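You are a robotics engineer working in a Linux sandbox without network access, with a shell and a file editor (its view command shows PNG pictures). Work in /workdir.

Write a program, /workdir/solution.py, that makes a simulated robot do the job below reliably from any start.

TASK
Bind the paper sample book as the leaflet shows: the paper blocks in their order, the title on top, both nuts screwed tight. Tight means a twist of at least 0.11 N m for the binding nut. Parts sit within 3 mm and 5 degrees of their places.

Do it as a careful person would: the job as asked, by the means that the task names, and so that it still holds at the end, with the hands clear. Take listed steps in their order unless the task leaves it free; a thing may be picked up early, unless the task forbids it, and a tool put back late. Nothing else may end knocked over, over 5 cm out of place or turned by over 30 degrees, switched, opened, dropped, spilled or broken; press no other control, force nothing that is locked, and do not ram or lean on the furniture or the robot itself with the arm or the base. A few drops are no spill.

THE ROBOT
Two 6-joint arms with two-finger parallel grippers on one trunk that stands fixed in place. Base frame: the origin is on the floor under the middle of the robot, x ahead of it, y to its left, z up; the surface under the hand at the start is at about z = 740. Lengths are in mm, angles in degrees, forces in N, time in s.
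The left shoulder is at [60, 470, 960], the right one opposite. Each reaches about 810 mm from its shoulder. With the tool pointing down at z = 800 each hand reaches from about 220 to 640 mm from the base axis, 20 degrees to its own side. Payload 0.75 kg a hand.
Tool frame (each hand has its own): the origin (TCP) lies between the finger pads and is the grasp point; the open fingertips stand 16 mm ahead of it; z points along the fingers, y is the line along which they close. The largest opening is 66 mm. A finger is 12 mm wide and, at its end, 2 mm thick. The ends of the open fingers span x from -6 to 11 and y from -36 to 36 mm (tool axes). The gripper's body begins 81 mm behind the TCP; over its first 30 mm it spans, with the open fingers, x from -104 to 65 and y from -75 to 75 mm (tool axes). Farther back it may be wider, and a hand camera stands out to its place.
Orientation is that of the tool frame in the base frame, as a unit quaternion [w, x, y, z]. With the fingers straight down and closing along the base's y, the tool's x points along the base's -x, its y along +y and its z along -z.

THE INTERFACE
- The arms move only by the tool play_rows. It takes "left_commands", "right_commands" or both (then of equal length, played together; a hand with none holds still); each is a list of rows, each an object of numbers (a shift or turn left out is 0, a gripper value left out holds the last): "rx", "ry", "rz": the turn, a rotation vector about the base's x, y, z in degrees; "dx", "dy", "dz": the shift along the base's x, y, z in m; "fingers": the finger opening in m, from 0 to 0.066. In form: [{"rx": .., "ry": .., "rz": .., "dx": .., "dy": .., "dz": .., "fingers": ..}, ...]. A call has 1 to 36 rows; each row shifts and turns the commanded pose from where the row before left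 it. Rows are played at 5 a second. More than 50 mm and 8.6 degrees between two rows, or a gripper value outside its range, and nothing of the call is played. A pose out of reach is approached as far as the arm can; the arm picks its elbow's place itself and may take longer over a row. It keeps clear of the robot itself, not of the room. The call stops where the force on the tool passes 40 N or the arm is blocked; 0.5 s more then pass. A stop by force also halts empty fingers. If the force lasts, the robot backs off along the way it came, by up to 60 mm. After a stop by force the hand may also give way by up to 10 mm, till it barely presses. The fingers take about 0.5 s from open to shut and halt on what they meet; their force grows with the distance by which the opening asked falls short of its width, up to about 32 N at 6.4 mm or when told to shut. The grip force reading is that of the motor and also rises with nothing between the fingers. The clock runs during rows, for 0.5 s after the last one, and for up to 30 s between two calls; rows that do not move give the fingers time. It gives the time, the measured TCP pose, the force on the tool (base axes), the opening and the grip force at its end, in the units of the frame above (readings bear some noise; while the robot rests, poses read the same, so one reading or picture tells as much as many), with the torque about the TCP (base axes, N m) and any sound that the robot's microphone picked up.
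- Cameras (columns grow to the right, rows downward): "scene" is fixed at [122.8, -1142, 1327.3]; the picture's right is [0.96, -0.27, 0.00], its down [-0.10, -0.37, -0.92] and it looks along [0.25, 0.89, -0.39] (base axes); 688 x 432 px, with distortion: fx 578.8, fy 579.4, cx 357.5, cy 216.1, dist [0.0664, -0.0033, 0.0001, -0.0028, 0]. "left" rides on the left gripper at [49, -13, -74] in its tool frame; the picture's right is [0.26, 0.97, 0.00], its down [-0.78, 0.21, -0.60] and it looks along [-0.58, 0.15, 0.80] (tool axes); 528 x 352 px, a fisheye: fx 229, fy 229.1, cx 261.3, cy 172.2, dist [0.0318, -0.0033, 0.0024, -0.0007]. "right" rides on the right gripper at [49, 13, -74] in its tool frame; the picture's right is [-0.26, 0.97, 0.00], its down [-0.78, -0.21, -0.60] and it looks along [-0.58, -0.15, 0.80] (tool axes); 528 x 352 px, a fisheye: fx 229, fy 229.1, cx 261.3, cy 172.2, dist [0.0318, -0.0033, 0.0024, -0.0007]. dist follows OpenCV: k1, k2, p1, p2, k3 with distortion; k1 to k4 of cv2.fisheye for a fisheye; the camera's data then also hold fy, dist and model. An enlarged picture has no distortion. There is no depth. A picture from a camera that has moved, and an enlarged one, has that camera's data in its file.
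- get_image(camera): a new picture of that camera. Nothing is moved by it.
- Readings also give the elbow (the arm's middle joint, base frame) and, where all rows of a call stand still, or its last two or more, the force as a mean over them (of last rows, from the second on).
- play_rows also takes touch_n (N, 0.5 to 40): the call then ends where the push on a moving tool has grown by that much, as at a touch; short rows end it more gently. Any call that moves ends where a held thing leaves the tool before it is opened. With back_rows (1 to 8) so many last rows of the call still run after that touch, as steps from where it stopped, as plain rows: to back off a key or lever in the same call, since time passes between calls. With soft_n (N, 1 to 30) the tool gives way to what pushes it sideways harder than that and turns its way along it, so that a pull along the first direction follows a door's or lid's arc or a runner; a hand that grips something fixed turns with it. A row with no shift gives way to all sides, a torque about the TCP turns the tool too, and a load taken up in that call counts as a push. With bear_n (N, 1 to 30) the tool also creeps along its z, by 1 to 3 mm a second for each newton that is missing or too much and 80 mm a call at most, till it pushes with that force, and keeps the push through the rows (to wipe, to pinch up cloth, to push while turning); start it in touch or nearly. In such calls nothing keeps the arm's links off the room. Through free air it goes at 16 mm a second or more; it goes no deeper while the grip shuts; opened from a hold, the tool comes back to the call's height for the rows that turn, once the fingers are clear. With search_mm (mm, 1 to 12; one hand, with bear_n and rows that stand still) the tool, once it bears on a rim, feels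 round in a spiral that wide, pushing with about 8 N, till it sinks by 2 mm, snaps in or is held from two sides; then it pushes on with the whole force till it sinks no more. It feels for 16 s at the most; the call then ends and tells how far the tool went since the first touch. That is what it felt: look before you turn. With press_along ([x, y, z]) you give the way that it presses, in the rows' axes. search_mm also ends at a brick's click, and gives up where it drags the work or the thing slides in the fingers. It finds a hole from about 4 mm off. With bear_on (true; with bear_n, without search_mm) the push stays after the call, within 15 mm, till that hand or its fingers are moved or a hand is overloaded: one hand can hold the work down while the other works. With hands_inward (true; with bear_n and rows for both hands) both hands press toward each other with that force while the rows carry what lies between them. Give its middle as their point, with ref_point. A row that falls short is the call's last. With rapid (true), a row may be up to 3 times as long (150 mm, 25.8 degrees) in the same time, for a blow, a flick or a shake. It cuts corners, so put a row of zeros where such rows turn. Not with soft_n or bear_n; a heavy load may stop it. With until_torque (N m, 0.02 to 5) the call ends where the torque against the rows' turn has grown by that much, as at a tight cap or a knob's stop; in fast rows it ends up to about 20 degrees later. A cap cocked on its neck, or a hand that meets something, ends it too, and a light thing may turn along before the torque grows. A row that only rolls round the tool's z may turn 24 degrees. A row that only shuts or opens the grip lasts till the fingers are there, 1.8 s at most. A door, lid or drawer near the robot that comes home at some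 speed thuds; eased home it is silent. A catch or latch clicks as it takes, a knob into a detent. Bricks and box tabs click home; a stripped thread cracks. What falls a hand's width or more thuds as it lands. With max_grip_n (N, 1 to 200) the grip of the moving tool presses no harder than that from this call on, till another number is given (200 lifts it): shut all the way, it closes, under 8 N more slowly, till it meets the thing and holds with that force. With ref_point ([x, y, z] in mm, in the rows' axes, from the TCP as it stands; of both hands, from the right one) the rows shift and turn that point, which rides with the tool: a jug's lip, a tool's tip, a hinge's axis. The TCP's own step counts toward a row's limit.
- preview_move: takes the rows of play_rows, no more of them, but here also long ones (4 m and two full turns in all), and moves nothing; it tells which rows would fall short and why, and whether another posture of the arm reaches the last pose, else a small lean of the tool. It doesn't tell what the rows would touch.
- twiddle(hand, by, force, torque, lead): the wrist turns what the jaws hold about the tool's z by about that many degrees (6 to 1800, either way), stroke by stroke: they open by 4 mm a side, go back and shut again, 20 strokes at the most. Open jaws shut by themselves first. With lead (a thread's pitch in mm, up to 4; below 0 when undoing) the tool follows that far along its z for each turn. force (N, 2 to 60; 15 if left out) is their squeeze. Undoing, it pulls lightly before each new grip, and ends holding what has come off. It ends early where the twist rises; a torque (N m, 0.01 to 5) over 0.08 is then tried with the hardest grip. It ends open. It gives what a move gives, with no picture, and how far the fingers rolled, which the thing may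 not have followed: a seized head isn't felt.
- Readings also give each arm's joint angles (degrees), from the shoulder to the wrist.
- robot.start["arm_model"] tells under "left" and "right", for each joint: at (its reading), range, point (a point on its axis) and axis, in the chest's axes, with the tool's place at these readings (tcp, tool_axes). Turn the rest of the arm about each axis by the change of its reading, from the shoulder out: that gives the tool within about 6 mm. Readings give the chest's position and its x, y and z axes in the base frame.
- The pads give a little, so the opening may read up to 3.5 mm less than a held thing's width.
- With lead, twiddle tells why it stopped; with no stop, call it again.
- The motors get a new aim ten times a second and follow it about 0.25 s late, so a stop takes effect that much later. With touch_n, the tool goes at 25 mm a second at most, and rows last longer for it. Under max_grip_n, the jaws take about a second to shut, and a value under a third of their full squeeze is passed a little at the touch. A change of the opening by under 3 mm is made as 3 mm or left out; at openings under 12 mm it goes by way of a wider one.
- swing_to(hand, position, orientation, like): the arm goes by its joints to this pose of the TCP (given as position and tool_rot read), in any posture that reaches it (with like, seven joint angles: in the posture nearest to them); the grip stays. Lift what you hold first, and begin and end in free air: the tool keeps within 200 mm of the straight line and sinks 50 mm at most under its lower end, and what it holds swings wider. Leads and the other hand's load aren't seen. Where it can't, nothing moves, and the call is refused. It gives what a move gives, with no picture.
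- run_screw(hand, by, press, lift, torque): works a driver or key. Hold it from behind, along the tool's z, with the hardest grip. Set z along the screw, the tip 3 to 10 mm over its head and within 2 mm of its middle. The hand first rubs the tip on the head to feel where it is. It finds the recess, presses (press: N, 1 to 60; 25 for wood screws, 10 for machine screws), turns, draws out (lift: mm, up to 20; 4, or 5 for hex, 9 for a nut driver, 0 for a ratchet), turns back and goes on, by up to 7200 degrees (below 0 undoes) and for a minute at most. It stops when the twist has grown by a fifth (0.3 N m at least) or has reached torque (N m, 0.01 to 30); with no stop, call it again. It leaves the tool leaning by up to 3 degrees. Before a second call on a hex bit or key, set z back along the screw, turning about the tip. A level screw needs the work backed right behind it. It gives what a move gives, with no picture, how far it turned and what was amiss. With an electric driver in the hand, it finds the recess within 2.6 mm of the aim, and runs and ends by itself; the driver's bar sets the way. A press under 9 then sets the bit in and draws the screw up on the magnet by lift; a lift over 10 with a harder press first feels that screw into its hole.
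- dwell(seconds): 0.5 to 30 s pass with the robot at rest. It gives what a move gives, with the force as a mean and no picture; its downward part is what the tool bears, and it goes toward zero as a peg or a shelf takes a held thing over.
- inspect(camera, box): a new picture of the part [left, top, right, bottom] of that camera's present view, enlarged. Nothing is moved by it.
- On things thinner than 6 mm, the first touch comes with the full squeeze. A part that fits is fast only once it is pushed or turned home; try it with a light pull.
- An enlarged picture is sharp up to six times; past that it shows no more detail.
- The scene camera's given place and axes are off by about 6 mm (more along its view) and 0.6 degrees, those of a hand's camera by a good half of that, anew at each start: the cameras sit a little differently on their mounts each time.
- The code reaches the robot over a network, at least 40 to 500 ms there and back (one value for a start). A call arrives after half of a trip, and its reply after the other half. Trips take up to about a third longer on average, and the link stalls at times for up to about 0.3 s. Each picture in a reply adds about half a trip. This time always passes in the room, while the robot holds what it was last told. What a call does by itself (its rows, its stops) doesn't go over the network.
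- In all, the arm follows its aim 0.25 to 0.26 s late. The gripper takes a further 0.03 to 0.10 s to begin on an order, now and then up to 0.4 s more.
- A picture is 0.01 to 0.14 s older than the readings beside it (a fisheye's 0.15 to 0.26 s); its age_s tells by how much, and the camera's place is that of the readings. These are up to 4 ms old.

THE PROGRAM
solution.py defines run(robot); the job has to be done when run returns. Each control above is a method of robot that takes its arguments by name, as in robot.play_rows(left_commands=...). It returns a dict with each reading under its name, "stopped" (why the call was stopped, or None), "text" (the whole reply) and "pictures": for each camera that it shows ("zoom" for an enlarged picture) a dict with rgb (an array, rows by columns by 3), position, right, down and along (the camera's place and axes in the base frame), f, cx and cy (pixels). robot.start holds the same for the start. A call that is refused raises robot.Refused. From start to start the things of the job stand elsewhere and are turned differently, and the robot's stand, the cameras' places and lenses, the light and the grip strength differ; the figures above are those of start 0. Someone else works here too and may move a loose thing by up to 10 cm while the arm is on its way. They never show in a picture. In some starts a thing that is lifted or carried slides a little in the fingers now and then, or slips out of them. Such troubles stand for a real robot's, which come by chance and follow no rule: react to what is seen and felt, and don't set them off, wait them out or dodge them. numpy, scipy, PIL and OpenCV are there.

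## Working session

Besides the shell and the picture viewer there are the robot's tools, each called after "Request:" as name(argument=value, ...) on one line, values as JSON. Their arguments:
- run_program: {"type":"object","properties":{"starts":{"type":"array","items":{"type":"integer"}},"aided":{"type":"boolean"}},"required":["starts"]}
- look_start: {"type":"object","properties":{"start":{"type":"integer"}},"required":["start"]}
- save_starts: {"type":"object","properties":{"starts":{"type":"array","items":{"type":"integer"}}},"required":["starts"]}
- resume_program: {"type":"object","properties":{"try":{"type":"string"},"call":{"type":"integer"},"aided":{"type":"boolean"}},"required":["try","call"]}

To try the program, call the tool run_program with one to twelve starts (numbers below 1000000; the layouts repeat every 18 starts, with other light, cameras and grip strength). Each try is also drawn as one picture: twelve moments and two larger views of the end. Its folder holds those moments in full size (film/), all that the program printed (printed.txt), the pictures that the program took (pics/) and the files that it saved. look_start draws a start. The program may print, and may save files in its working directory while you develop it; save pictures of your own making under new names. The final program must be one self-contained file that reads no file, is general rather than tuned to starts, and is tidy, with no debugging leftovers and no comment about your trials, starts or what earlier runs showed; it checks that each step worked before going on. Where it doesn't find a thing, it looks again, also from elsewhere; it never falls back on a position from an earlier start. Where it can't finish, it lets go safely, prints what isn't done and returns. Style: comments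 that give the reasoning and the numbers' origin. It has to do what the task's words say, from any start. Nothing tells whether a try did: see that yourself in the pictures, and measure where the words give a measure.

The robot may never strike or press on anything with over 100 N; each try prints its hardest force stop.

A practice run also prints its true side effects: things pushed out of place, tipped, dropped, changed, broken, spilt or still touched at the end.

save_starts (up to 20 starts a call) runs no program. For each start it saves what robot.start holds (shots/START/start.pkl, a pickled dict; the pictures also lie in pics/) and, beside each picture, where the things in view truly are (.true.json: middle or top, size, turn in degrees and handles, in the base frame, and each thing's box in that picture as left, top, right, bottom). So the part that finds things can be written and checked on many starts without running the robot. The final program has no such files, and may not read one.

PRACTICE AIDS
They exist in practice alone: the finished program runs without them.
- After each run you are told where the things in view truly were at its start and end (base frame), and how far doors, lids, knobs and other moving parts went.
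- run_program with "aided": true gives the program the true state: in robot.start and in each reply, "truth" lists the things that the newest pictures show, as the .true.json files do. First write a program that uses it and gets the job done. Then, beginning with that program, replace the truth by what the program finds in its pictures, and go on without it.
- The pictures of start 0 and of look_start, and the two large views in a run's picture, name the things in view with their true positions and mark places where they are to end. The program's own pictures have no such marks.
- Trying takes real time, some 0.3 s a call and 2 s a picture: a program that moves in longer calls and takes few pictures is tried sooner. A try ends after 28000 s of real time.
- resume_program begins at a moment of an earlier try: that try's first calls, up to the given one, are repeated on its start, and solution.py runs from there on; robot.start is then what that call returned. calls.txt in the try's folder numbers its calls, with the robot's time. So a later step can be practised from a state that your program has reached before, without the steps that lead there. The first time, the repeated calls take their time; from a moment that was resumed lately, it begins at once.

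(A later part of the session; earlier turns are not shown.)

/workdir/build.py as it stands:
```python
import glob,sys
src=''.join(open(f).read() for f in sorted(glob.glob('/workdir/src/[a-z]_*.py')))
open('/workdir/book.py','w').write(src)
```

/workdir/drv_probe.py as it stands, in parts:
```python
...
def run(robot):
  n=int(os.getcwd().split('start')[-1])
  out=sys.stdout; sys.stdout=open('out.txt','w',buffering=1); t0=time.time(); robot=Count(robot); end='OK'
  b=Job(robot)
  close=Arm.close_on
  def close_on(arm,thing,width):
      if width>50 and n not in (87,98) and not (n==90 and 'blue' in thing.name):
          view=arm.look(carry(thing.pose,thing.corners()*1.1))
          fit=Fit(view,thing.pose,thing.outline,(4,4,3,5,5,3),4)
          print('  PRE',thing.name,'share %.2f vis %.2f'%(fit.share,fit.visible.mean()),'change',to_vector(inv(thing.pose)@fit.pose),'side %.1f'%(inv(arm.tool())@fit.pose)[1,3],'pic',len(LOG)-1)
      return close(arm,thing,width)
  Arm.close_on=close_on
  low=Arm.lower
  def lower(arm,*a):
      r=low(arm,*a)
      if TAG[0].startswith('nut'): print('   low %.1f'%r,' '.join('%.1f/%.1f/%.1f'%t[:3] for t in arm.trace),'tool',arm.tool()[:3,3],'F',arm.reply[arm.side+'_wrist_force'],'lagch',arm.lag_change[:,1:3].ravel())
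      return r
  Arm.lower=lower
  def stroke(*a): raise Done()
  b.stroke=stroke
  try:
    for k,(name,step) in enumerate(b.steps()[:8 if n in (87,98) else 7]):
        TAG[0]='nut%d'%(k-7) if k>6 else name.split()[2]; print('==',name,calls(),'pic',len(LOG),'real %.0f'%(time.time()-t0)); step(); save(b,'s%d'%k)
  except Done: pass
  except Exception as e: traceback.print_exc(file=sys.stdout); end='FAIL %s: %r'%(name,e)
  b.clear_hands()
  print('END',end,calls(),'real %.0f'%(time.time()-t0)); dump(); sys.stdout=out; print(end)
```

```bash
cd /workdir && cat src/d_parts.py src/e_bench.py src/h_run.py
```

```text
# ---------------------------------------------------------------- the parts
# A flat part's frame: origin in the middle of its underside, x along it, y toward its holes.
# Sizes are as measured in enlarged pictures.

TABLE, BOARD = 740., 748.
RISER = 756.            # the flat parts start on ribs of the boards, this high
HOLES = np.array([(40., 18.), (-40., 18.)])     # the right arm's and the left arm's
HOLE_RADIUS, POST_RADIUS, POST_TOP = 3.4, 2.9, 56.2
QUADRANTS = np.array([(1, 1), (-1, 1), (-1, -1), (1, -1)])
LABEL = np.array([(45, 3), (-45, 3), (-45, -23), (45, -23)])    # the corners of the title's label


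class Part:
    """A cover or a block of paper, and where it was last seen."""

    least_share = .85       # a true match gives over 0.9, one the wrong way round 0.73

    def __init__(self, name, colour, length, width, thickness, floor=RISER):
        self.name, self.colour, self.floor = name, colour, floor
        self.half, self.thickness, self.top = np.array([length, width]) / 2, thickness, thickness
        self.titled = name == 'front cover'     # its white label tells it from the back cover
        self.pose, self.seen_by = None, None
        self.on_book = False                    # if so, it may lie on any colour

    def corners(self):
        return np.array(list(product((-1, 1), (-1, 1), (0, 1)))) * (*self.half, self.top)

    def border(self, eye):
        """Where its colour ends: at the lower edge of a side that faces the eye, else at the upper."""
        edges = []
        for axis, sign in product((0, 1), (-1, 1)):
            rise = self.thickness if eye[axis] * sign > self.half[axis] else 0
            a, b = np.r_[self.half - 2, self.top - rise], np.r_[2 - self.half, self.top - rise]
            a[axis] = b[axis] = sign * self.half[axis]
            edges.append(line(a, b, 36 if axis else 18, rise))
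        return np.vstack(edges)

    def outline(self, eye):
        return np.vstack([self.border(eye)] + [circle((*hole, self.top), HOLE_RADIUS, 20) for hole in HOLES])

    def matches(self, blob):
        """Whether a patch of its colour may be this part, or some of it."""
        if self.colour == 'white' and blob.contrast < 1.15:     # the table, too, is grey in some lights
            return False
        if self.colour == 'purple' and (blob.white > .1) != self.titled:
            return False
        # Its face has some 7400 mm2. A part that leans seems smaller, and one that lies high, larger.
        return blob.area > (4000 if blob.whole else 900) and blob.length < 190 and blob.width < 125

    def mask(self, view):
        return view.colours == COLOUR[self.colour]

    def spot(self, view):
        """The patches that may be this part, the likeliest first."""
        pixels, corner = view.plan(self.floor + self.top)
        mask, colours, brightness = (view.sample(image, pixels, cv2.INTER_NEAREST) for image in
                                     (self.mask(view).astype(np.uint8), view.colours, view.rgb[..., 1]))
        mask = cv2.morphologyEx(mask, cv2.MORPH_OPEN, np.ones((4, 4)))
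        blobs = [Blob(contour, colours, brightness, corner)
                 for contour in cv2.findContours(mask, cv2.RETR_EXTERNAL, cv2.CHAIN_APPROX_SIMPLE)[0]
                 if cv2.contourArea(contour) > 60]
        blobs = [blob for blob in blobs if self.matches(blob) and
                 (self.on_book or blob.grounded > (.2 if self.was_near(blob.centre, 100) else .55))]
        return sorted(blobs, key=lambda blob: -blob.area * (self.on_book + blob.grounded))

    def was_near(self, place, distance):
        return self.pose is not None and np.linalg.norm(self.pose[:2, 3] - place) < distance

    def guesses(self, view, blob, level):
        """The poses that it may have if the patch is this part."""
        top = np.r_[blob.centre, self.floor + self.top]
        places = [top]
        if blob.whole:      # the patch's length tells its distance, should it not lie where it did
            places.append(view.eye + (top - view.eye) * 2 * self.half[0] / blob.length)
        excess = carry(turn(z=blob.yaw), (blob.length / 2 - self.half[0], 0, 0))
        places += [top + excess, top - excess]      # a shadow may have changed either end of the patch
        guesses = [lying(x, y, z - self.top, blob.yaw) for x, y, z in places]
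        if level > 8:
            guesses += [guess @ turn(x=roll) for roll in (-16, 16) for guess in guesses] + self.leaning(view, blob)
        return guesses

    def leaning(self, view, blob):
        """The poses at which its corners would show where the patch has them, as it may lie after a fall."""
        sights = (blob.corners - view.eye[:2]) * (1, -1) / (view.eye[2] - self.floor - self.top)
        turns, places = cv2.solvePnPGeneric(np.c_[QUADRANTS * self.half, np.zeros(4)], sights, np.eye(3), None,
                                            flags=cv2.SOLVEPNP_IPPE)[1:3]
        poses = [shift(*view.eye) @ DOWN @ pose(cv2.Rodrigues(r)[0], t.ravel()) @ shift(z=-self.top / 2)
                 for r, t in zip(turns, places)]
        return [T for T in poses if T[2, 2] > .4 and TABLE - 25 < T[2, 3] < TABLE + POST_TOP + 25]

    def match(self, view, guesses, level):
        """The best Fit from these guesses, or None. `level`: how many degrees it may lean, or seem to."""
        good = []
        for guess in guesses:
            fit = max((Fit(view, guess @ turn(z=flip), self.outline, (8, 8, 8, level, level, 5), 5)
                       for flip in (0, 180)), key=lambda fit: fit.matched.sum())
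            if fit.share > self.least_share and fit.visible.mean() > .6:
                good.append(fit)
                if fit.share > self.least_share + .1:
                    break
        return max(good, key=lambda fit: fit.share, default=None)

    def measure(self, view, blob, level=None):
        return self.match(view, self.guesses(view, blob, level), level)


def flank_points(eye, centre, radius):
    """Where the lines of sight graze an upright cylinder."""
    away = np.array(eye[:2]) - centre
    bearing, spread = np.arctan2(away[1], away[0]), np.arccos(min(1, radius / np.linalg.norm(away)))
    return [centre + radius * np.array([np.cos(a), np.sin(a)]) for a in (bearing - spread, bearing + spread)]


def post_outline(eye, hole, foot):
    """A post from height `foot` up: its flanks as far as the chamfer, and the flat disc at its tip."""
    flanks = [line((*p, foot + 2), (*p, POST_TOP - 2), 14) for p in flank_points(eye, hole, POST_RADIUS)]
    return np.vstack(flanks + [circle((*hole, POST_TOP), 2, 16)])


class Book(Part):
    """The back cover with its posts, known by the topmost of the layers threaded on them."""

    least_share = .72       # the layers have play on the posts, so not all of the outline can match at once

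    def __init__(self):
        super().__init__('book', 'purple', 127, 60, 3, TABLE)
        self.layers = 0
        self.nuts = [False, False]      # whether each post has its nut on

    def add(self, part):
        self.layers += 1
        self.top += part.thickness
        self.colour, self.titled, self.half, self.thickness = part.colour, part.titled, part.half, part.thickness

    def corners(self):
        return np.vstack([super().corners(), np.c_[HOLES, [POST_TOP] * 2]])

    def tips(self, eye, foot=POST_TOP - 13):
        """The bare posts from that height up."""
        return np.vstack([np.zeros((0, 7))] + [post_outline(eye, hole, max(foot, self.top))
                                               for hole, taken in zip(HOLES, self.nuts) if not taken])

    def outline(self, eye):
        label = [line((*a, self.top), (*b, self.top), 16) for a, b in zip(LABEL, np.roll(LABEL, 1, 0)) if self.titled]
        return np.vstack([self.border(eye), self.tips(eye, 0), *label])


class Nut(Part):
    """A knurled nut. Its frame: origin in its middle, z along the bore toward its top.

    Its faces look alike, but it takes the thread only with its top up. So `up` keeps track of the
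    way that the top is believed to face.
    """

    # Radius and height of its rims, from the mouth of the bore round to the other face.
    RIMS = np.array([(4.1, 5), (9.05, 5), (9.8, 4.2), (9.8, -4.2), (9.05, -5), (4.1, -5)])

    def __init__(self):
        super().__init__('nut', 'yellow', 20, 20, 5, BOARD)
        self.up = np.array([0., 0., 1.])
        self.arm = None     # the arm whose post it is meant for

    def corners(self):
        return np.vstack([circle((0, 0, z), 10.5, 8)[:, :3] for z in (-5, 5)])

    @classmethod
    def outline(cls, eye):
        """The face toward the eye, and the silhouette: where a band that shows meets one that doesn't."""
        rims = cls.RIMS * (1, np.sign(eye[2]))
        rings = [circle((0, 0, z), radius, 36) for radius, z in rims]
        shows = [((eye - ring[:, :3]) * np.c_[ring[:, :2] / a[0] * (a[1] - b[1]), np.full(36, b[0] - a[0])]).sum(1) > 0
                 for ring, a, b in zip(rings, rims, rims[1:])]
        edges = [rings[k][shows[k - 1] != shows[k]] for k in range(1, 5)]
        if abs(eye[2]) > .25 * np.linalg.norm(eye):
            edges[:1] = rings[:2]
        if np.linalg.norm(eye[:2]) > .3 * np.linalg.norm(eye):
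            flanks = flank_points(eye, (0, 0), 9.8)
            edges += [line((*p, -4), (*p, 4), 5) for p in flanks]
        return np.vstack(edges)

    def mask(self, view):
        """Brass, and the glare where it mirrors a lamp."""
        glare = (view.rgb[..., :2].min(2) > 240) & (view.clear > 0)
        return ndimage.binary_fill_holes(super().mask(view) | glare)

    def matches(self, blob):
        return 120 < blob.area < 750 and blob.length < 36       # its face has 300 mm2, and its side adds to that

    def guesses(self, view, blob, level):
        """It may lie flat and, unless a level is given, lean on a board's edge or stand on its rim."""
        middle = np.r_[blob.centre, self.floor + self.top]
        sight = (view.eye - middle) / (view.eye - middle)[2]
        # Its side mirrors the ground, so the patch may be just its face, on a post too.
        guesses = [shift(*middle + lift * sight - (0, 0, min(lift, 5))) for lift in (0, 5, 10)]
        if level is None:
            guesses += [lying(*middle, yaw) @ turn(y=tilt)
                        for tilt, yaw in (*product((40,), range(0, 360, 45)), *product((85,), range(0, 180, 20)))]
        return guesses + ([] if self.pose is None else [self.pose])

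    def match(self, view, guesses, level):
        """The clearest Fit from these guesses, or None."""
        leans = [2 if tilt_of(guess) < 1 else 15 for guess in guesses]
        fits = [Fit(view, guess, self.outline, (5, 5, 5, lean, lean, .1), 3) for guess, lean in zip(guesses, leans)]
        best = max(fits, key=lambda fit: fit.share + fit.clarity)
        if best.share + best.clarity < 1.68 or best.visible.mean() < .6:    # a nut gives over 1.75, else under 1.55
            return None
        if tilt_of(best.pose) < 18:        # nothing here props it up so little
            best.pose = shift(*best.pose[:3, 3])
        # One that stands on its rim beside a board has toppled off it, top first.
        around = np.array(list(product(range(-24, 25, 4), range(-24, 25, 4), [0])))
        pixels = view.pixels(around + (*best.pose[:2, 3], BOARD))
        wood = view.sample(view.colours, pixels[None], cv2.INTER_NEAREST)[0] == COLOUR['wood']
        if best.pose[:3, 2] @ (self.up - wood @ around / len(around) / 9) < 0:      # a board to one side weighs 0.7
            best.pose = best.pose @ DOWN
        return best


class Blob:
    """A patch of one colour in a plan: its enclosing rectangle and what lies in and round it."""

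    def __init__(self, contour, plan, brightness, corner):
        centre, sides, angle = cv2.minAreaRect(contour)
        self.centre, self.length, self.width = corner + centre, max(sides), min(sides)
        self.yaw = angle if sides[0] >= sides[1] else angle + 90
        along = (contour[:, 0] - centre) @ turn(z=self.yaw)[:2, :2] / (self.length, self.width)
        self.corners = corner + contour[(along @ QUADRANTS.T).argmax(0), 0]
        x, y, w, h = cv2.boundingRect(contour)
        near, bright = (np.pad(image, 14)[y:y + h + 28, x:x + w + 28] for image in (plan, brightness))
        outside = np.ones_like(near)
        cv2.fillConvexPoly(outside, cv2.convexHull(contour) - (x - 14, y - 14), 0)
        distance = cv2.distanceTransform(outside, cv2.DIST_L2, 3)
        self.area = int((outside == 0).sum())
        self.white = (near[outside == 0] == COLOUR['white']).mean()
        self.whole = (near[distance < 3] == 0).mean() < .01
        around = (distance > 4) & (distance < 14) & (near > 0)
        # Real things lie on wood or table; the leaflet's drawings are surrounded by white.
        ground = [COLOUR[c] for c in ('wood', 'table', 'shaded table')]
        self.grounded = np.isin(near[around], ground).sum() / max(1, around.sum())
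        self.contrast = bright[outside == 0].mean() * around.sum() / max(1, bright[around].sum())


# ---------------------------------------------------------------- finding things

TRAVEL = 835.       # fingertips this high clear the posts, with a part in the hand too
SURVEY = 275.       # a camera this high over a thing keeps the hand clear of the leaflet
# What a search looks at in turn, on each arm's own side; together the views cover all that it can reach.
STATIONS = [(400, 300), (530, 300), (400, 60), (280, 300), (620, 330), (530, 60), (280, 60), (450, 500)]


class Bench:
    """Both arms and what they know of the table."""

    def __init__(self, robot):
        self.robot = robot
        self.arms = [Arm(robot, side) for side in ('left', 'right')]
        self.arms[0].other, self.arms[1].other = self.arms[::-1]
        self.busy, self.undone = None, []
        self.book = Book()
        # In the order of the leaflet's steps.
        self.layers = [Part(colour + ' block', colour, 124.8, 57.8, 8)
                       for colour in ('blue', 'green', 'yellow', 'pink', 'white')]
        self.layers.append(Part('front cover', 'purple', 127, 60, 3))
        self.surveys = []
        for arm in self.arms:
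            self.note(arm, arm.preview())

    def note(self, arm, view):
        view.q = arm.q
        self.surveys.append((arm, view))
        return view

    def nearest_arm(self, point):
        return min(self.arms, key=lambda arm: np.linalg.norm(arm.shoulder[:2] - point[:2]))

    def park(self, arm):
        """High up on its own side, clear of the other arm and of its camera's view."""
        self.travel(arm, lying(280, 400 * arm.sign, 950, 180) @ DOWN)

    def go(self, arm, goal, height=TRAVEL):
        """Takes this arm to the goal, once the other one is out of its way."""
        if self.busy not in (None, arm):
            self.park(self.busy)
        self.busy = arm
        return self.travel(arm, goal, height)

    def travel(self, arm, goal, height=TRAVEL):
        """Up, across and down: the fingertips cross at this height at least."""
        here = arm.tool()
        stops = [goal]
        if np.linalg.norm(goal[:2, 3] - here[:2, 3]) > 10 or abs(difference(goal, here)[3:]).max() > 10:
            rises = [height - carry(T, (0, 0, TIP_Z))[2] for T in (here, goal)]
            stops = [self.raised(arm, T, rise) for T, rise in zip((here, goal), rises) if rise > 3] + stops
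        for stop in stops:
            stopped = arm.move(stop)
            if stopped:
                return stopped
            if not arm.anchored and carry(stop, (0, 0, TIP_Z))[2] > height - 5:
                arm.anchor()

    @staticmethod
    def leaned(arm, T, pivot=None, most=45, spare=3):
        """The pose, leaned toward the shoulder about the pivot as far as it takes to reach it."""
        pivot = T[:3, 3] if pivot is None else pivot
        x, y = (pivot - arm.shoulder)[:2] / np.linalg.norm((pivot - arm.shoulder)[:2])
        for angle in range(most + 1):
            goal = shift(*pivot) @ turn(y * angle, -x * angle) @ shift(*-pivot) @ T
            if arm.stretch(goal) < REACH - spare:
                break
        return goal

    def raised(self, arm, T, rise):
        """The pose that much higher: leaned if it is far, and upright if a joint would come to its limit."""
        high = self.leaned(arm, shift(z=rise) @ T)
        return self.leaned(arm, lying(*high[:3, 3], yaw_of(high)) @ DOWN) if arm.joints_for(high) is None else high

    def lift(self, arm, rise, stride=8):
        arm.move(self.raised(arm, arm.tool(), rise), stride)

    def overlook(self, arm, point, distance, yaw=None, slant=.18):
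        """The pose from which the camera sees the point from that far, in the part of the picture
        that the fingers leave free: `slant` is the tangent of its angle with the tool's z."""
        if yaw is None:
            yaw = np.degrees(np.arctan2(*(arm.shoulder - point)[1::-1]))
        aim = arm.mount[:3, 3] + distance * np.array([-slant, 0, 1])
        return self.leaned(arm, lying(*point, yaw) @ DOWN @ shift(*-aim), np.array(point, float))

    def survey(self, arm, x, y):
        goal = self.overlook(arm, np.array([x, y, RISER]), SURVEY)
        if arm.can_reach(goal):
            self.go(arm, goal)
            return self.note(arm, arm.look())

    def search(self, thing, recognise, since=0):
        """Looks over the table till `recognise(view)` gives a result; it also gives the places that
        deserve a closer look. Pictures from number `since` on are tried first."""
        views, leads, followed = [view for arm, view in self.surveys[since:]], [], []
        if thing.pose is not None:
            leads.append(thing.pose[:2, 3])
        stations = [np.array([x, y * arm.sign]) for arm in sorted(self.arms, key=lambda a: a is not self.busy)
                    for x, y in STATIONS]
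        while views or leads or stations:
            if views:
                result, places = recognise(views.pop())
                if result is not None:
                    return result
                leads += [p for p in places         # as far as they are on the table and within an arm's length
                          if p[0] > 150 and np.linalg.norm(p - self.nearest_arm(p).shoulder[:2]) < 780]
                continue
            place = leads.pop(0) if leads else stations.pop(0)
            if all(np.linalg.norm(place - done) > 30 for done in followed):
                followed.append(place)
                view = self.survey(self.nearest_arm(place), *place)
                views += [view] if view else []
        raise Trouble(f'the {thing.name} is nowhere to be seen')

    def find(self, part, since=0, level=4):
        def recognise(view):
            blobs = part.spot(view)[:2]
            fits = [part.measure(view, blob, level) for blob in blobs]
            fits = [fit for fit in fits if fit and fit.share > part.least_share + .03 and fit.visible.mean() > .8]
            return fits[0].pose if fits else None, [blob.centre for blob in blobs]
        part.pose = self.search(part, recognise, since)

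    def sight(self, arm, part, level=None, margin=15):
        """Measures the part in an enlarged picture from where the hand is. None if it isn't there."""
        view = arm.look(carry(part.pose, part.corners() * (*1 + margin / part.half, 1)))
        # Should its colour mislead, its edges still show whether it lies where it did.
        for guesses in [part.guesses(view, blob, level) for blob in part.spot(view)[:2]] + [[part.pose]]:
            fit = part.match(view, guesses, level)
            if fit:
                part.pose, part.seen_by = fit.pose, arm
                return fit

    def calibrate(self, arm):
        """The readings are degrees off the true angles; the parts near this arm serve as its target."""
        parts = sorted(self.layers, key=lambda part: np.linalg.norm(part.pose[:3, 3] - arm.shoulder))[:3]
        parts.sort(key=lambda part: part.pose[0, 3])
        near, middle, far = parts
        # Three rolls of the hand, and the same parts from places well apart.
        visits = [(near, 190, 180), (far, 190, 180), (far, 245, -90), (near, 245, -90), (middle, 245, 90)]
        sightings = []
        for target, distance, yaw in visits:
            self.go(arm, self.overlook(arm, target.pose[:3, 3], distance, yaw * arm.sign))
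            if arm.mount_covariance is None:
                arm.calibrate_mount()
            for part in parts:
                if part is target or arm.preview().shows(carry(part.pose, part.corners() * (.8, .8, 1))).mean() > .7:
                    fit = self.sight(arm, part, 5) or part is target and self.sight(arm, part, 5, 90)
                    sightings += [(part, fit)] if fit else []
        if len(sightings) < 5 or arm.mount_covariance is None:
            raise Trouble(f'the {arm.side} camera cannot be calibrated')
        arm.calibrate(sightings)

    def hover(self, arm):
        self.go(arm, self.overlook(arm, carry(self.book.pose, (0, 0, 20)), 220))

    def reconcile(self):
        """No arm can tell by itself how far its first joint is off, so their places differ by up to
        30 mm. The true angles are those at which both see the back cover in the same place."""
        book, seen = self.book, {}

        def misses(angles):
            one, other = (arm.swung(angle) @ seen[arm] for arm, angle in zip(self.arms, angles))
            return np.r_[difference(one, other)[[0, 1, 5]] / (2, 2, .8), angles / 2.5]      # each in its usual errors
        for arm in self.arms[::-1] * 3:
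            self.hover(arm)
            if self.sight(arm, book, 1, 40):
                seen[arm] = book.pose
            else:
                seen.clear()
                self.find(book, len(self.surveys), 1)
            angles = least_squares(misses, np.zeros(2)).x if len(seen) == 2 else None
            if angles is not None:
                print('  reconcile', angles, misses(angles))
            if angles is not None and abs(misses(angles)).max() < 3:      # else someone has moved it between the looks
                for each, angle in zip(self.arms, angles):
                    each.offset[0] += angle
                    for part in self.layers + [book]:
                        part.pose = each.swung(angle * (part.seen_by is each)) @ part.pose
                break
        for arm, view in self.surveys:
            view.camera = arm.tool(view.q) @ arm.mount


# ---------------------------------------------------------------- the job

class Job(Fastener):
    def prepare(self):
        for arm in self.arms:
            arm.anchor()
            self.park(arm)
        for part in self.layers + [self.book]:
            self.find(part)
        for arm in self.arms:
            self.calibrate(arm)
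        self.reconcile()
        self.choose_site()
        self.choose_shelves()
        self.place_book(self.site, (15, 15, 10))

    def look_over(self):
        """A last look at the whole: the title on top, and a nut down on the cover at each post."""
        arm, book, nut = self.arms[0], self.book, Nut()
        book.seen_by = None
        self.check_book(arm)
        nut.on_book, nut.floor = True, book.pose[2, 3] + book.top
        for hole in HOLES:
            nut.pose = book.pose @ shift(*hole, book.top + nut.top)
            if not self.sight(arm, nut, 0) or nut.pose[2, 3] > nut.floor + nut.top + 4:
                raise Trouble('a nut is not to be seen down on the cover')
            print('  last', carry(inv(book.pose), nut.pose[:3, 3]))

    def steps(self):
        return [('laying the back cover ready', self.prepare),
                *[(f'threading the {part.name}', partial(self.add_layer, part)) for part in self.layers],
                *[(f'screwing on the {which} nut', partial(self.add_nut, Nut())) for which in ('first', 'second')],
                ('looking the book over', self.look_over)]

    def clear_hands(self):
        """Puts back what a hand still holds, lets go and takes both hands away."""
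        for arm in sorted(self.arms, key=lambda arm: arm is self.busy):       # one that holds the book goes last
            with suppress(Trouble, self.robot.Refused):
                if arm.load:
                    self.travel(arm, shift(z=25) @ arm.load.pose @ inv(arm.held))
                    self.set_down(arm, arm.load.pose)
            with suppress(Trouble, self.robot.Refused):
                if arm.opening < OPEN - 5 or arm.load:
                    self.withdraw(arm, min(OPEN, arm.opening + 12), 45)
            with suppress(Trouble, self.robot.Refused):
                self.park(arm)


def run(robot):
    job = Job(robot)
    steps, setbacks = job.steps(), 0
    while steps and setbacks < 4:       # each step finds its things anew, so one that failed can be begun again
        name, step = steps[0]
        try:
            step()
            steps.pop(0)
        except Exception as trouble:        # whatever it was, the hands have to let go safely
            print(f'Setback in {name}: {trouble}')
            setbacks += 1
            job.clear_hands()
    job.clear_hands()
    undone = job.undone + [name for name, step in steps]
    print(f'Not done: {", ".join(undone)}.' if undone else 'The book is bound, and both nuts are tight.')
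```

```bash
cd /workdir && cat src/a_geom.py src/b_view.py dbg.py
```

```text
"""Binds the paper sample book: five blocks and the front cover onto the back cover's posts, then both nuts.

The holes have half a millimetre of play on the posts, while the arms' readings are millimetres and
degrees off. So the program
  1. finds the parts by their colours with the hand cameras, and calibrates both arms on them;
  2. brings the back cover to where both arms reach it;
  3. holds each layer, and each nut, beside the posts, so that one picture shows both and the arm's
     errors cancel, and then lowers it in small steps;
  4. screws each nut down with the wrist while the other hand holds the book.
It looks again after each step. What has slipped or has been moved is sought and taken up anew.
"""

from contextlib import suppress
from functools import cached_property, partial
from itertools import product

import cv2
import numpy as np
from scipy import ndimage
from scipy.optimize import least_squares
from scipy.spatial import ConvexHull
from scipy.spatial.transform import Rotation


class Trouble(Exception):
    """A step that cannot be done; its text says which."""


class Slipped(Trouble):
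    """The thing in the hand has left it."""


# ---------------------------------------------------------------- poses
# A pose is a 4x4 matrix. Lengths are in mm and angles in degrees throughout.

def pose(axes=np.eye(3), origin=(0, 0, 0)):
    T = np.eye(4)
    T[:3, :3], T[:3, 3] = axes, origin
    return T


def shift(x=0., y=0., z=0.):
    return pose(origin=(x, y, z))


def turn(x=0., y=0., z=0.):
    return pose(cv2.Rodrigues(np.radians([x, y, z]))[0])


def inv(T):
    return pose(T[:3, :3].T, -T[:3, :3].T @ T[:3, 3])


def carry(T, points):
    return np.asarray(points, float) @ T[:3, :3].T + T[:3, 3]


def from_vector(v):
    return pose(turn(*v[3:])[:3, :3], v[:3])


def to_vector(T):
    return np.r_[T[:3, 3], Rotation.from_matrix(T[:3, :3]).as_rotvec(degrees=True)]


def difference(goal, T):
    """Shift and turn, in the base axes, that take T to the goal."""
    return to_vector(pose(goal[:3, :3] @ T[:3, :3].T, goal[:3, 3] - T[:3, 3]))


def lying(x, y, z, yaw):
    return shift(x, y, z) @ turn(z=yaw)


def yaw_of(T):
    return np.degrees(np.arctan2(T[1, 0], T[0, 0]))


def tilt_of(T):
    return np.degrees(np.arccos(min(1., abs(T[2, 2]))))


def upset_of(T):
    """Like the tilt, but on to 180 for a frame that is upside down."""
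    return tilt_of(T) if T[2, 2] > 0 else 180 - tilt_of(T)


def wrap(angle):
    return (angle + 180) % 360 - 180


DOWN = turn(x=180)      # fingers straight down, the tool's x along the x of the frame before it


# ---------------------------------------------------------------- pictures

# Colours as log(red / green) and log(blue / green), which shading leaves alone: means over many
# pictures, good to 0.03 once the camera's cast is taken off. Brass comes out as yellow.
COLOURS = {'purple': (.38, .31), 'blue': (-.28, .28), 'green': (-.43, -.45), 'white': (.04, -.04),
           'pink': (.52, .13), 'yellow': (.13, -.92), 'wood': (.22, -.35), 'table': (-.07, -.19),
           'shaded table': (-.11, -.07), 'room': (-.14, .13)}
COLOUR = {name: index + 1 for index, name in enumerate(COLOURS)}        # 0 stands for unseen


class View:
    """A picture from a hand camera, with that camera's pose as well as it is known."""

    def __init__(self, picture, camera, mount, opening, cast=0.):
        self.rgb = picture['rgb']
        self.size = np.array(self.rgb.shape[1::-1])
        self.focal = np.array([picture['f'], picture.get('fy', picture['f'])])
        self.centre = np.array([picture['cx'], picture['cy']])
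        self.fisheye = picture['dist'] if picture.get('model') == 'fisheye' else None
        self.camera, self.cast = camera, cast
        rgb = self.rgb.astype(np.float32)
        # The lens blurs in linear light, so edges are placed in that; they are picked out in
        # logarithms with most of the brightness taken off, where shadows hardly show.
        self.light = (rgb / 255) ** 2.2
        log = np.log(rgb + 8)       # the 8 keeps down the grain of dark places
        self.tone = log - .8 * log.mean(2, keepdims=True)
        self.clear = np.zeros(self.rgb.shape[:2], np.uint8)
        self.clear[3:-3, 3:-3] = 1
        if self.fisheye is not None:        # its picture is a disc, of about 1.15 f
            rows, columns = np.indices(self.clear.shape)
            self.clear[np.hypot(columns - self.centre[0], rows - self.centre[1]) > 1.1 * self.focal[0]] = 0
        for side in (-1, 1):
            self.hide(camera @ inv(mount), FINGER_HULL * (1, side, 1) + (0, side * opening / 2, 0))

    @property
    def eye(self):
        return self.camera[:3, 3]

    def hide(self, T, corners):
        """Leaves out what lies behind the convex body with these corners."""
        between = np.linspace(0, 1, 9)[:, None, None, None]
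        points = carry(T, corners[:, None] * between + corners * (1 - between)).reshape(-1, 3)
        pixels = self.pixels(points[carry(inv(self.camera), points)[:, 2] > 5])
        cv2.fillConvexPoly(self.clear, cv2.convexHull(pixels.round().astype(np.int32)), 0)

    def pixels(self, points):
        p = carry(inv(self.camera), points)
        if self.fisheye is None:
            return p[..., :2] / np.maximum(p[..., 2:], 1) * self.focal + self.centre
        radius = np.hypot(p[..., 0], p[..., 1]) + 1e-9
        angle = np.arctan2(radius, p[..., 2])
        bent = np.minimum(angle, 1.5)       # beyond the rim the lens's polynomial would turn back
        bent = bent * (1 + sum(k * bent ** (2 * i + 2) for i, k in enumerate(self.fisheye)))
        return p[..., :2] * (bent / radius)[..., None] * self.focal + self.centre

    def sample(self, image, pixels, how=cv2.INTER_LINEAR):
        pixels = np.clip(pixels, -9, 9999).astype(np.float32)
        return cv2.remap(image, pixels[..., 0], pixels[..., 1], how)

    def shows(self, points):
        return self.sample(self.clear, self.pixels(points)[None])[0] > 0

    @cached_property
    def ratios(self):
        smooth = cv2.GaussianBlur(self.tone, (0, 0), 1)
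        return smooth[..., [0, 2]] - smooth[..., 1:2]

    @cached_property
    def colours(self):
        nearest = ((self.ratios[:, :, None] - np.float32(list(COLOURS.values())) - self.cast) ** 2).sum(3).argmin(2)
        return (nearest + 1).astype(np.uint8) * self.clear

    def measure_cast(self):
        """How far the camera and the light tint the picture, told by the boards: no cast makes wood
        look like anything else here, but one can make purple look pink."""
        wood = self.colours == COLOUR['wood']
        return np.median(self.ratios[wood], 0) - np.float32(COLOURS['wood']) if wood.mean() > .005 else self.cast

    def plan(self, z):
        """Where the plane at height z shows, for a grid of millimetres (columns x, rows y), and the
        base x and y of the grid's first point."""
        span = int(min(380, 1.5 * (self.eye[2] - z)))
        corner = self.eye[:2].round() - span
        x, y = np.meshgrid(corner[0] + np.arange(2 * span), corner[1] + np.arange(2 * span))
        return self.pixels(np.dstack([x, y, np.full_like(x, z)])), corner


# An outline is an array with a row for each point on an edge: the point, the edge's direction, and
# how far above it a second edge runs that may show instead (the top of a side seen at a slant).

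def line(a, b, count, rise=0):
    a, b = np.array(a, float), np.array(b, float)
    along = (np.arange(count)[:, None] + .5) / count
    return np.hstack([a + along * (b - a), np.tile([*(b - a) / np.linalg.norm(b - a), rise], (count, 1))])


def circle(centre, radius, count):
    angle = np.arange(count) * 2 * np.pi / count
    cos, sin, zero = np.cos(angle), np.sin(angle), np.zeros(count)
    return np.c_[centre + radius * np.c_[cos, sin, zero], -sin, cos, zero, zero]


def project(view, T, outline):
    """Where the outline's points show, and the directions along and across it there."""
    pixels = view.pixels(carry(T, outline[:, :3]))
    along = view.pixels(carry(T, outline[:, :3] + .1 * outline[:, 3:6])) - pixels
    along /= np.linalg.norm(along, axis=1, keepdims=True) + 1e-12
    return pixels, along, along[:, ::-1] * (-1, 1)


def find_edges(view, T, outline, reach):
    """For each point of the outline, the edge within about `reach` pixels across it: its place,
    the direction across, and how many pixels off it is (infinite if there is none)."""
    pixels, along, across = project(view, T, outline)
    steps = np.arange(-reach - 3, reach + 3.1, .5)
    path = pixels[:, None] + steps[:, None] * across[:, None]
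    fine = reach <= 3
    profile = np.mean([view.sample(view.light if fine else view.tone, path + side * along[:, None])
                       for side in (-1.5, 0, 1.5)], 0)
    slope = 2 * np.linalg.norm(ndimage.gaussian_filter1d(profile, 1.5, axis=1, order=1), axis=2)
    if fine:
        slope /= 4 * profile.mean((1, 2))[:, None] + .01       # as a contrast, like the other
    peak = np.zeros_like(slope, bool)
    peak[:, 3:-3] = (slope[:, 3:-3] >= slope[:, 2:-4]) & (slope[:, 3:-3] > slope[:, 4:-2])
    best = np.clip(np.argmax(slope * peak * np.exp(-.5 * (steps / reach) ** 2), 1), 1, len(steps) - 2)
    rows = np.arange(len(best))
    before, at, after = (slope[rows, best + k] for k in (-1, 0, 1))
    offset = steps[best] + .25 * (before - after) / np.minimum(before - 2 * at + after, -1e-9)
    found = peak[rows, best] & (at > .02) & view.shows(carry(T, outline[:, :3]))      # grain alone gives about 0.01
    return pixels + offset[:, None] * across, across, np.where(found, abs(offset), np.inf)


class Fit:
    """The pose at which an outline best matches the edges in some views.

    `outline(eye)` gives it as seen from that place in its own frame. `spread` tells how far the
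    pose may be from the guess, along and about the guess's own axes; `slack` how many mm the
    outline may lie off in the picture. `share` is the part of its visible points that met an edge.
    """

    def __init__(self, view, guess, outline, spread, slack):
        middle = carry(guess, outline(carry(inv(guess), view.eye))[:, :3].mean(0))
        scale = view.focal[0] / np.linalg.norm(middle - view.eye)       # pixels to the mm
        reaches = np.geomspace(max(4., slack * scale), 3.5, 4).tolist() + [3, 2]
        state, prior = np.zeros(6), 1 / np.array(spread, float) ** 2
        for reach in reaches:
            T = guess @ from_vector(state)
            edges = outline(carry(inv(T), view.eye))
            places, across, off = find_edges(view, T, edges, reach)
            if reach <= 3 and edges[:, 6].any():
                upper = edges.copy()
                upper[:, 2] += edges[:, 6]
                other = find_edges(view, T, upper, reach)
                nearer = other[2] < off
                for ours, theirs in zip((edges, places, across, off), (upper, *other)):
                    ours[nearer] = theirs[nearer]
            found = np.isfinite(off)
            points, places, across = edges[found, :3], places[found], across[found]

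            def misses(s):
                return ((view.pixels(carry(guess @ from_vector(s), points)) - places) * across).sum(1)
            for step in range(4):
                miss = misses(state)
                slopes = np.array([misses(state + .01 * e) - miss for e in np.eye(6)]).T / .01
                # Neighbouring points err alike, so each counts as if it were good to reach / 2.
                weight = (2 / reach) ** 2 / (1 + (5 * miss / reach) ** 2) ** min(step + 1, 2)
                normal = slopes.T @ (slopes * weight[:, None]) + np.diag(prior)
                state = state - np.linalg.solve(normal, slopes.T @ (weight * miss) + prior * state)
        self.pose, self.covariance, self.view = guess @ from_vector(state), np.linalg.inv(normal), view
        self.outline, self.scale = edges, scale
        self.visible = view.shows(carry(self.pose, edges[:, :3]))
        near = max(1.2, .55 * scale)        # edges are bevelled
        self.matched = find_edges(view, self.pose, edges, 3.5)[2] < near      # by colour, past a shadow
        self.matched[found] |= abs(misses(state)) < near
        self.share = self.matched.sum() / max(1, self.visible.sum())

    @cached_property
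    def clarity(self):
        """From 0 to 1: how much the two sides of the outline differ. Unlike the share, it is not
        fooled by the grain of a dark close-up."""
        pixels, along, across = project(self.view, self.pose, self.outline)
        step = max(1.5, .5 * self.scale) * across
        around = np.array([a * along + b * across for a, b in product((-1, 0, 1), repeat=2)])
        one, other = (self.view.sample(self.view.rgb, pixels + side + around * max(.8, .18 * self.scale)).mean(0)
                      for side in (-step, step))
        contrast = np.linalg.norm(np.log((one + 12) / (other + 12)), axis=1)        # 0.35 is a plain edge
        return (np.minimum(contrast / .35, 1) * self.visible).sum() / max(1, self.visible.sum())
import pickle,sys,importlib
sys.path.insert(0,'/workdir')
import book; importlib.reload(book)
from book import *
np.set_printoptions(precision=2,suppress=True,linewidth=200)
LOG=[]
_look=Arm.look
def look(self,*a,**k):
    v=_look(self,*a,**k)
    LOG.append(dict(side=self.side,q=v.q,pic=v.picture,opening=self.opening,camera=v.camera,mount=self.mount,cast=self.cast,tag=TAG[0],t=self.reply['t'])); return v
TAG=['']
Arm.look=look
PLAY=[]
_play=Arm.play
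def play(self,c,*a,**k):
    q0=self.q.copy(); r=_play(self,c,*a,**k)
    PLAY.append(dict(side=self.side,q0=q0,q=self.q.copy(),qc=c[-1].copy() if len(c) else None,n=len(c),tag=TAG[0],stopped=r,F=self.reply[self.side+'_wrist_force'],M=self.reply[self.side+'_wrist_torque'],t=self.reply['t'])); return r
Arm.play=play
def save(b,name):
    rs=(b.robot,b.surveys); b.robot=None; sv=[(a,v.picture if hasattr(v,'picture') else a.lens,v.q,66) for a,v in b.surveys]; b.surveys=sv
    for a in b.arms: a.robot=None
    ex={k:b.__dict__.pop(k) for k in('mount_fit','sightings') if k in b.__dict__}
    pickle.dump(b,open(name+'.pkl','wb'))
    b.robot,b.surveys=rs
    for a in b.arms: a.robot=b.robot
def load(robot,path):
    b=pickle.load(open(path,'rb')); b.robot=robot; sv=b.surveys; b.surveys=[]
    for a in b.arms: a.robot=robot
    for a,p,q,o in sv:
        v=View(p,a.tool(q)@a.mount,a.mount,o,a.cast); v.q=q; v.picture=p; b.surveys.append((a,v))
    return b
def dump(**k): pickle.dump(dict(log=LOG,play=PLAY,**k),open('log.pkl','wb'))
N=[0]
class Count:
    def __init__(s,r): s.r=r; s.start=r.start; s.Refused=r.Refused
    def __getattr__(s,k):
        f=getattr(s.r,k)
        def g(*a,**kw):
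            N[0]+=1; out=f(*a,**kw)
            if out.get('stopped'): print('   [stopped %d %s: %s]'%(N[0],k,out['stopped']))
            ex=[l for l in out['text'].split('\n') if k in('play_rows','dwell','swing_to') and 'joints allow' not in l and not l.startswith(('t:','left_','right_','chest','stopped'))]
            if ex: print('   [%d %s]'%(N[0],ex))
            return out
        return g
def calls(): return 'call %d'%N[0]
def verdict(robot):
    """compact truth check (aided runs only)"""
    r=robot.get_image(camera='scene'); T=r.get('truth')
    if not T: return 'unaided'
    B=[t for t in T if t['name']=='back cover']
    if not B: return 'no back cover'
    key='yaw'
    F=inv(lying(*B[0]['centre'][:2],740,B[0][key])); out=[]
    for t in T:
        if any(w in t['name'] for w in('block','front','nut')):
            p=carry(F,t['centre']); out.append('%s %.0f,%.0f,%.1f/%.0f'%(t['name'][:3],*p,wrap(t[key]-B[0][key])))
    return '; '.join(out)

_sight=Bench.sight
def sight(self,arm,part,*a,**k):
    f=_sight(self,arm,part,*a,**k)
    if not f: print('   (no sight of %s in pic %d)'%(part.name,len(LOG)-1))
    elif f.share<.88: print('   (weak sight of %s in pic %d: %.2f)'%(part.name,len(LOG)-1,f.share))
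    return f
Bench.sight=sight
```

```bash
cd /workdir && sed -i 's/  b.stroke=stroke/  Job.stroke=staticmethod(stroke)/' drv_probe.py && python build.py && cp drv_probe.py solution.py
```

```text
(no output)
```

Request:
run_program(starts=[87,98,90,77,83,84])

```text
start 87: the program ran to its end; ended at 747 s after 494 calls; force stops 0; side effects: none; picture: runs/059_start87/film.png
truly, at the start (base frame, mm): back cover middle [568.0, 21.0, 768.0], turned 85.0 degrees; blue paper block middle [501.0, -242.0, 760.0], turned -92.0 degrees; green paper block middle [380.0, 333.0, 760.0], turned -89.0 degrees; yellow paper block middle [570.0, 339.0, 760.0], turned -91.0 degrees; pink paper block middle [406.0, -240.0, 760.0], turned -92.0 degrees; white paper block middle [475.0, 336.0, 760.0], turned -88.0 degrees; front cover middle [596.0, -244.0, 757.0], turned -94.0 degrees; binding nut middle [467.0, 238.0, 753.0], turned -166.0 degrees; binding nut middle [632.0, -147.0, 753.0], turned -57.0 degrees; cover board middle [491.0, -232.0, 748.0], turned -91.0 degrees; paper board middle [465.0, 326.0, 748.0], turned -88.0 degrees
truly, at the end (base frame, mm): back cover middle [375.0, -4.0, 768.0], turned -89.0 degrees; blue paper block middle [375.0, -5.0, 747.0], turned -89.0 degrees; green paper block middle [374.0, -4.0, 755.0], turned -89.0 degrees; yellow paper block middle [375.0, -4.0, 763.0], turned -89.0 degrees; pink paper block middle [374.0, -4.0, 771.0], turned -89.0 degrees; white paper block middle [375.0, -4.0, 779.0], turned -89.0 degrees; front cover middle [375.0, -3.0, 784.0], turned -90.0 degrees; binding nut middle [392.0, 36.0, 797.0], turned -46.0 degrees; binding nut middle [632.0, -147.0, 753.0], turned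 -57.0 degrees; paper board middle [465.0, 326.0, 748.0], turned -88.0 degrees; cover board middle [491.0, -232.0, 748.0], turned -91.0 degrees
OK

start 98: the program ran to its end; ended at 887 s after 535 calls; force stops 0; side effects: none; picture: runs/059_start98/film.png
truly, at the start (base frame, mm): back cover middle [522.0, 68.0, 768.0], turned 104.0 degrees; blue paper block middle [440.0, -204.0, 760.0], turned -94.0 degrees; green paper block middle [356.0, 339.0, 760.0], turned -89.0 degrees; yellow paper block middle [546.0, 343.0, 760.0], turned -92.0 degrees; pink paper block middle [345.0, -198.0, 760.0], turned -95.0 degrees; white paper block middle [451.0, 341.0, 760.0], turned -89.0 degrees; front cover middle [535.0, -210.0, 757.0], turned -97.0 degrees; binding nut middle [298.0, 319.0, 753.0], turned 136.0 degrees; binding nut middle [530.0, -80.0, 753.0], turned -46.0 degrees; cover board middle [431.0, -193.0, 748.0], turned -94.0 degrees; paper board middle [441.0, 331.0, 748.0], turned -89.0 degrees
truly, at the end (base frame, mm): back cover middle [318.0, 21.0, 768.0], turned -91.0 degrees; blue paper block middle [317.0, 20.0, 747.0], turned -91.0 degrees; green paper block middle [319.0, 20.0, 755.0], turned -91.0 degrees; yellow paper block middle [318.0, 21.0, 763.0], turned -90.0 degrees; pink paper block middle [318.0, 21.0, 771.0], turned -91.0 degrees; white paper block middle [318.0, 21.0, 779.0], turned -91.0 degrees; front cover middle [318.0, 21.0, 784.0], turned -91.0 degrees; binding nut middle [337.0, 60.0, 797.0], turned -104.0 degrees; binding nut middle [530.0, -80.0, 753.0], turned -46.0 degrees; paper board middle [441.0, 331.0, 748.0], turned -89.0 degrees; cover board middle [431.0, -193.0, 748.0], turned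 -94.0 degrees
OK

start 90: the program ran to its end; ended at 567 s after 405 calls; force stops 0; side effects: none; picture: runs/059_start90/film.png
truly, at the start (base frame, mm): back cover middle [468.0, 54.0, 768.0], turned -54.0 degrees; blue paper block middle [399.0, -279.0, 760.0], turned -91.0 degrees; green paper block middle [313.0, 316.0, 760.0], turned -91.0 degrees; yellow paper block middle [503.0, 313.0, 760.0], turned -94.0 degrees; pink paper block middle [304.0, -280.0, 760.0], turned -91.0 degrees; white paper block middle [408.0, 315.0, 760.0], turned -91.0 degrees; front cover middle [494.0, -278.0, 757.0], turned -93.0 degrees; binding nut middle [466.0, 183.0, 753.0], turned 15.0 degrees; binding nut middle [505.0, -172.0, 753.0], turned 172.0 degrees; cover board middle [389.0, -269.0, 748.0], turned -90.0 degrees; paper board middle [398.0, 305.0, 748.0], turned -91.0 degrees; sample book leaflet middle [705.0, 33.0, 873.0], turned -79.0 degrees
truly, at the end (base frame, mm): back cover middle [305.0, 6.0, 768.0], turned -90.0 degrees; blue paper block middle [305.0, 5.0, 747.0], turned -90.0 degrees; green paper block middle [305.0, 6.0, 755.0], turned -90.0 degrees; yellow paper block middle [305.0, 6.0, 763.0], turned -90.0 degrees; pink paper block middle [305.0, 6.0, 771.0], turned -90.0 degrees; white paper block middle [305.0, 6.0, 779.0], turned -90.0 degrees; front cover middle [304.0, 6.0, 784.0], turned -90.0 degrees; binding nut middle [466.0, 183.0, 753.0], turned 15.0 degrees; binding nut middle [505.0, -172.0, 753.0], turned 172.0 degrees; paper board middle [398.0, 305.0, 748.0], turned -91.0 degrees; cover board middle [390.0, -268.0, 748.0], turned -90.0 degrees
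OK

start 77: the program ran to its end; ended at 664 s after 452 calls; force stops 0; side effects: none; picture: runs/059_start77/film.png
truly, at the start (base frame, mm): back cover middle [599.0, -39.0, 768.0], turned -14.0 degrees; blue paper block middle [540.0, -305.0, 760.0], turned -91.0 degrees; green paper block middle [443.0, 304.0, 760.0], turned -94.0 degrees; yellow paper block middle [633.0, 293.0, 760.0], turned -97.0 degrees; pink paper block middle [445.0, -305.0, 760.0], turned -91.0 degrees; white paper block middle [538.0, 299.0, 760.0], turned -93.0 degrees; front cover middle [635.0, -306.0, 757.0], turned -93.0 degrees; binding nut middle [469.0, 399.0, 753.0], turned -100.0 degrees; binding nut middle [442.0, -191.0, 753.0], turned -158.0 degrees; cover board middle [530.0, -295.0, 748.0], turned -90.0 degrees
truly, at the end (base frame, mm): back cover middle [427.0, -1.0, 768.0], turned -90.0 degrees; blue paper block middle [427.0, -2.0, 747.0], turned -90.0 degrees; green paper block middle [427.0, -2.0, 755.0], turned -90.0 degrees; yellow paper block middle [427.0, -1.0, 763.0], turned -90.0 degrees; pink paper block middle [426.0, -1.0, 771.0], turned -90.0 degrees; white paper block middle [427.0, -1.0, 779.0], turned -90.0 degrees; front cover middle [427.0, -1.0, 784.0], turned -90.0 degrees; binding nut middle [469.0, 399.0, 753.0], turned -100.0 degrees; binding nut middle [442.0, -191.0, 753.0], turned -158.0 degrees; paper board middle [528.0, 289.0, 748.0], turned -93.0 degrees; cover board middle [530.0, -295.0, 748.0], turned -90.0 degrees
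OK

start 83: the program ran to its end; ended at 628 s after 436 calls; force stops 0; side effects: none; picture: runs/059_start83/film.png
truly, at the start (base frame, mm): back cover middle [544.0, 170.0, 768.0], turned 121.0 degrees; blue paper block middle [547.0, -208.0, 760.0], turned -86.0 degrees; green paper block middle [432.0, 447.0, 760.0], turned -91.0 degrees; yellow paper block middle [622.0, 446.0, 760.0], turned -94.0 degrees; pink paper block middle [452.0, -217.0, 760.0], turned -86.0 degrees; white paper block middle [527.0, 446.0, 760.0], turned -90.0 degrees; front cover middle [642.0, -199.0, 757.0], turned -88.0 degrees; binding nut middle [638.0, 325.0, 753.0], turned -2.0 degrees; binding nut middle [544.0, -91.0, 753.0], turned 151.0 degrees; cover board middle [536.0, -199.0, 748.0], turned -85.0 degrees
truly, at the end (base frame, mm): back cover middle [430.0, 2.0, 768.0], turned -90.0 degrees; blue paper block middle [430.0, 2.0, 747.0], turned -90.0 degrees; green paper block middle [429.0, 1.0, 755.0], turned -90.0 degrees; yellow paper block middle [430.0, 2.0, 763.0], turned -90.0 degrees; pink paper block middle [430.0, 1.0, 771.0], turned -90.0 degrees; white paper block middle [430.0, 1.0, 779.0], turned -90.0 degrees; front cover middle [431.0, 2.0, 784.0], turned -90.0 degrees; binding nut middle [638.0, 325.0, 753.0], turned -2.0 degrees; binding nut middle [544.0, -91.0, 753.0], turned 151.0 degrees; paper board middle [517.0, 436.0, 748.0], turned -90.0 degrees; cover board middle [536.0, -199.0, 748.0], turned -85.0 degrees
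OK

start 84: the program ran to its end; ended at 682 s after 474 calls; force stops 0; side effects: none; picture: runs/059_start84/film.png
truly, at the start (base frame, mm): back cover middle [423.0, 13.0, 768.0], turned -50.0 degrees; blue paper block middle [394.0, -319.0, 760.0], turned -95.0 degrees; green paper block middle [310.0, 309.0, 760.0], turned -91.0 degrees; yellow paper block middle [500.0, 309.0, 760.0], turned -93.0 degrees; pink paper block middle [299.0, -313.0, 760.0], turned -95.0 degrees; white paper block middle [405.0, 309.0, 760.0], turned -90.0 degrees; front cover middle [489.0, -326.0, 757.0], turned -97.0 degrees; binding nut middle [332.0, 406.0, 753.0], turned 110.0 degrees; binding nut middle [491.0, -196.0, 753.0], turned 131.0 degrees; cover board middle [385.0, -309.0, 748.0], turned -94.0 degrees; paper board middle [394.0, 299.0, 748.0], turned -90.0 degrees
truly, at the end (base frame, mm): back cover middle [302.0, -3.0, 768.0], turned -92.0 degrees; blue paper block middle [301.0, -2.0, 747.0], turned -92.0 degrees; green paper block middle [302.0, -3.0, 755.0], turned -92.0 degrees; yellow paper block middle [302.0, -3.0, 763.0], turned -92.0 degrees; pink paper block middle [302.0, -3.0, 771.0], turned -92.0 degrees; white paper block middle [301.0, -3.0, 779.0], turned -92.0 degrees; front cover middle [301.0, -3.0, 784.0], turned -92.0 degrees; binding nut middle [332.0, 406.0, 753.0], turned 110.0 degrees; binding nut middle [491.0, -196.0, 753.0], turned 131.0 degrees; paper board middle [395.0, 299.0, 748.0], turned -90.0 degrees; cover board middle [385.0, -309.0, 748.0], turned -94.0 degrees
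OK
```

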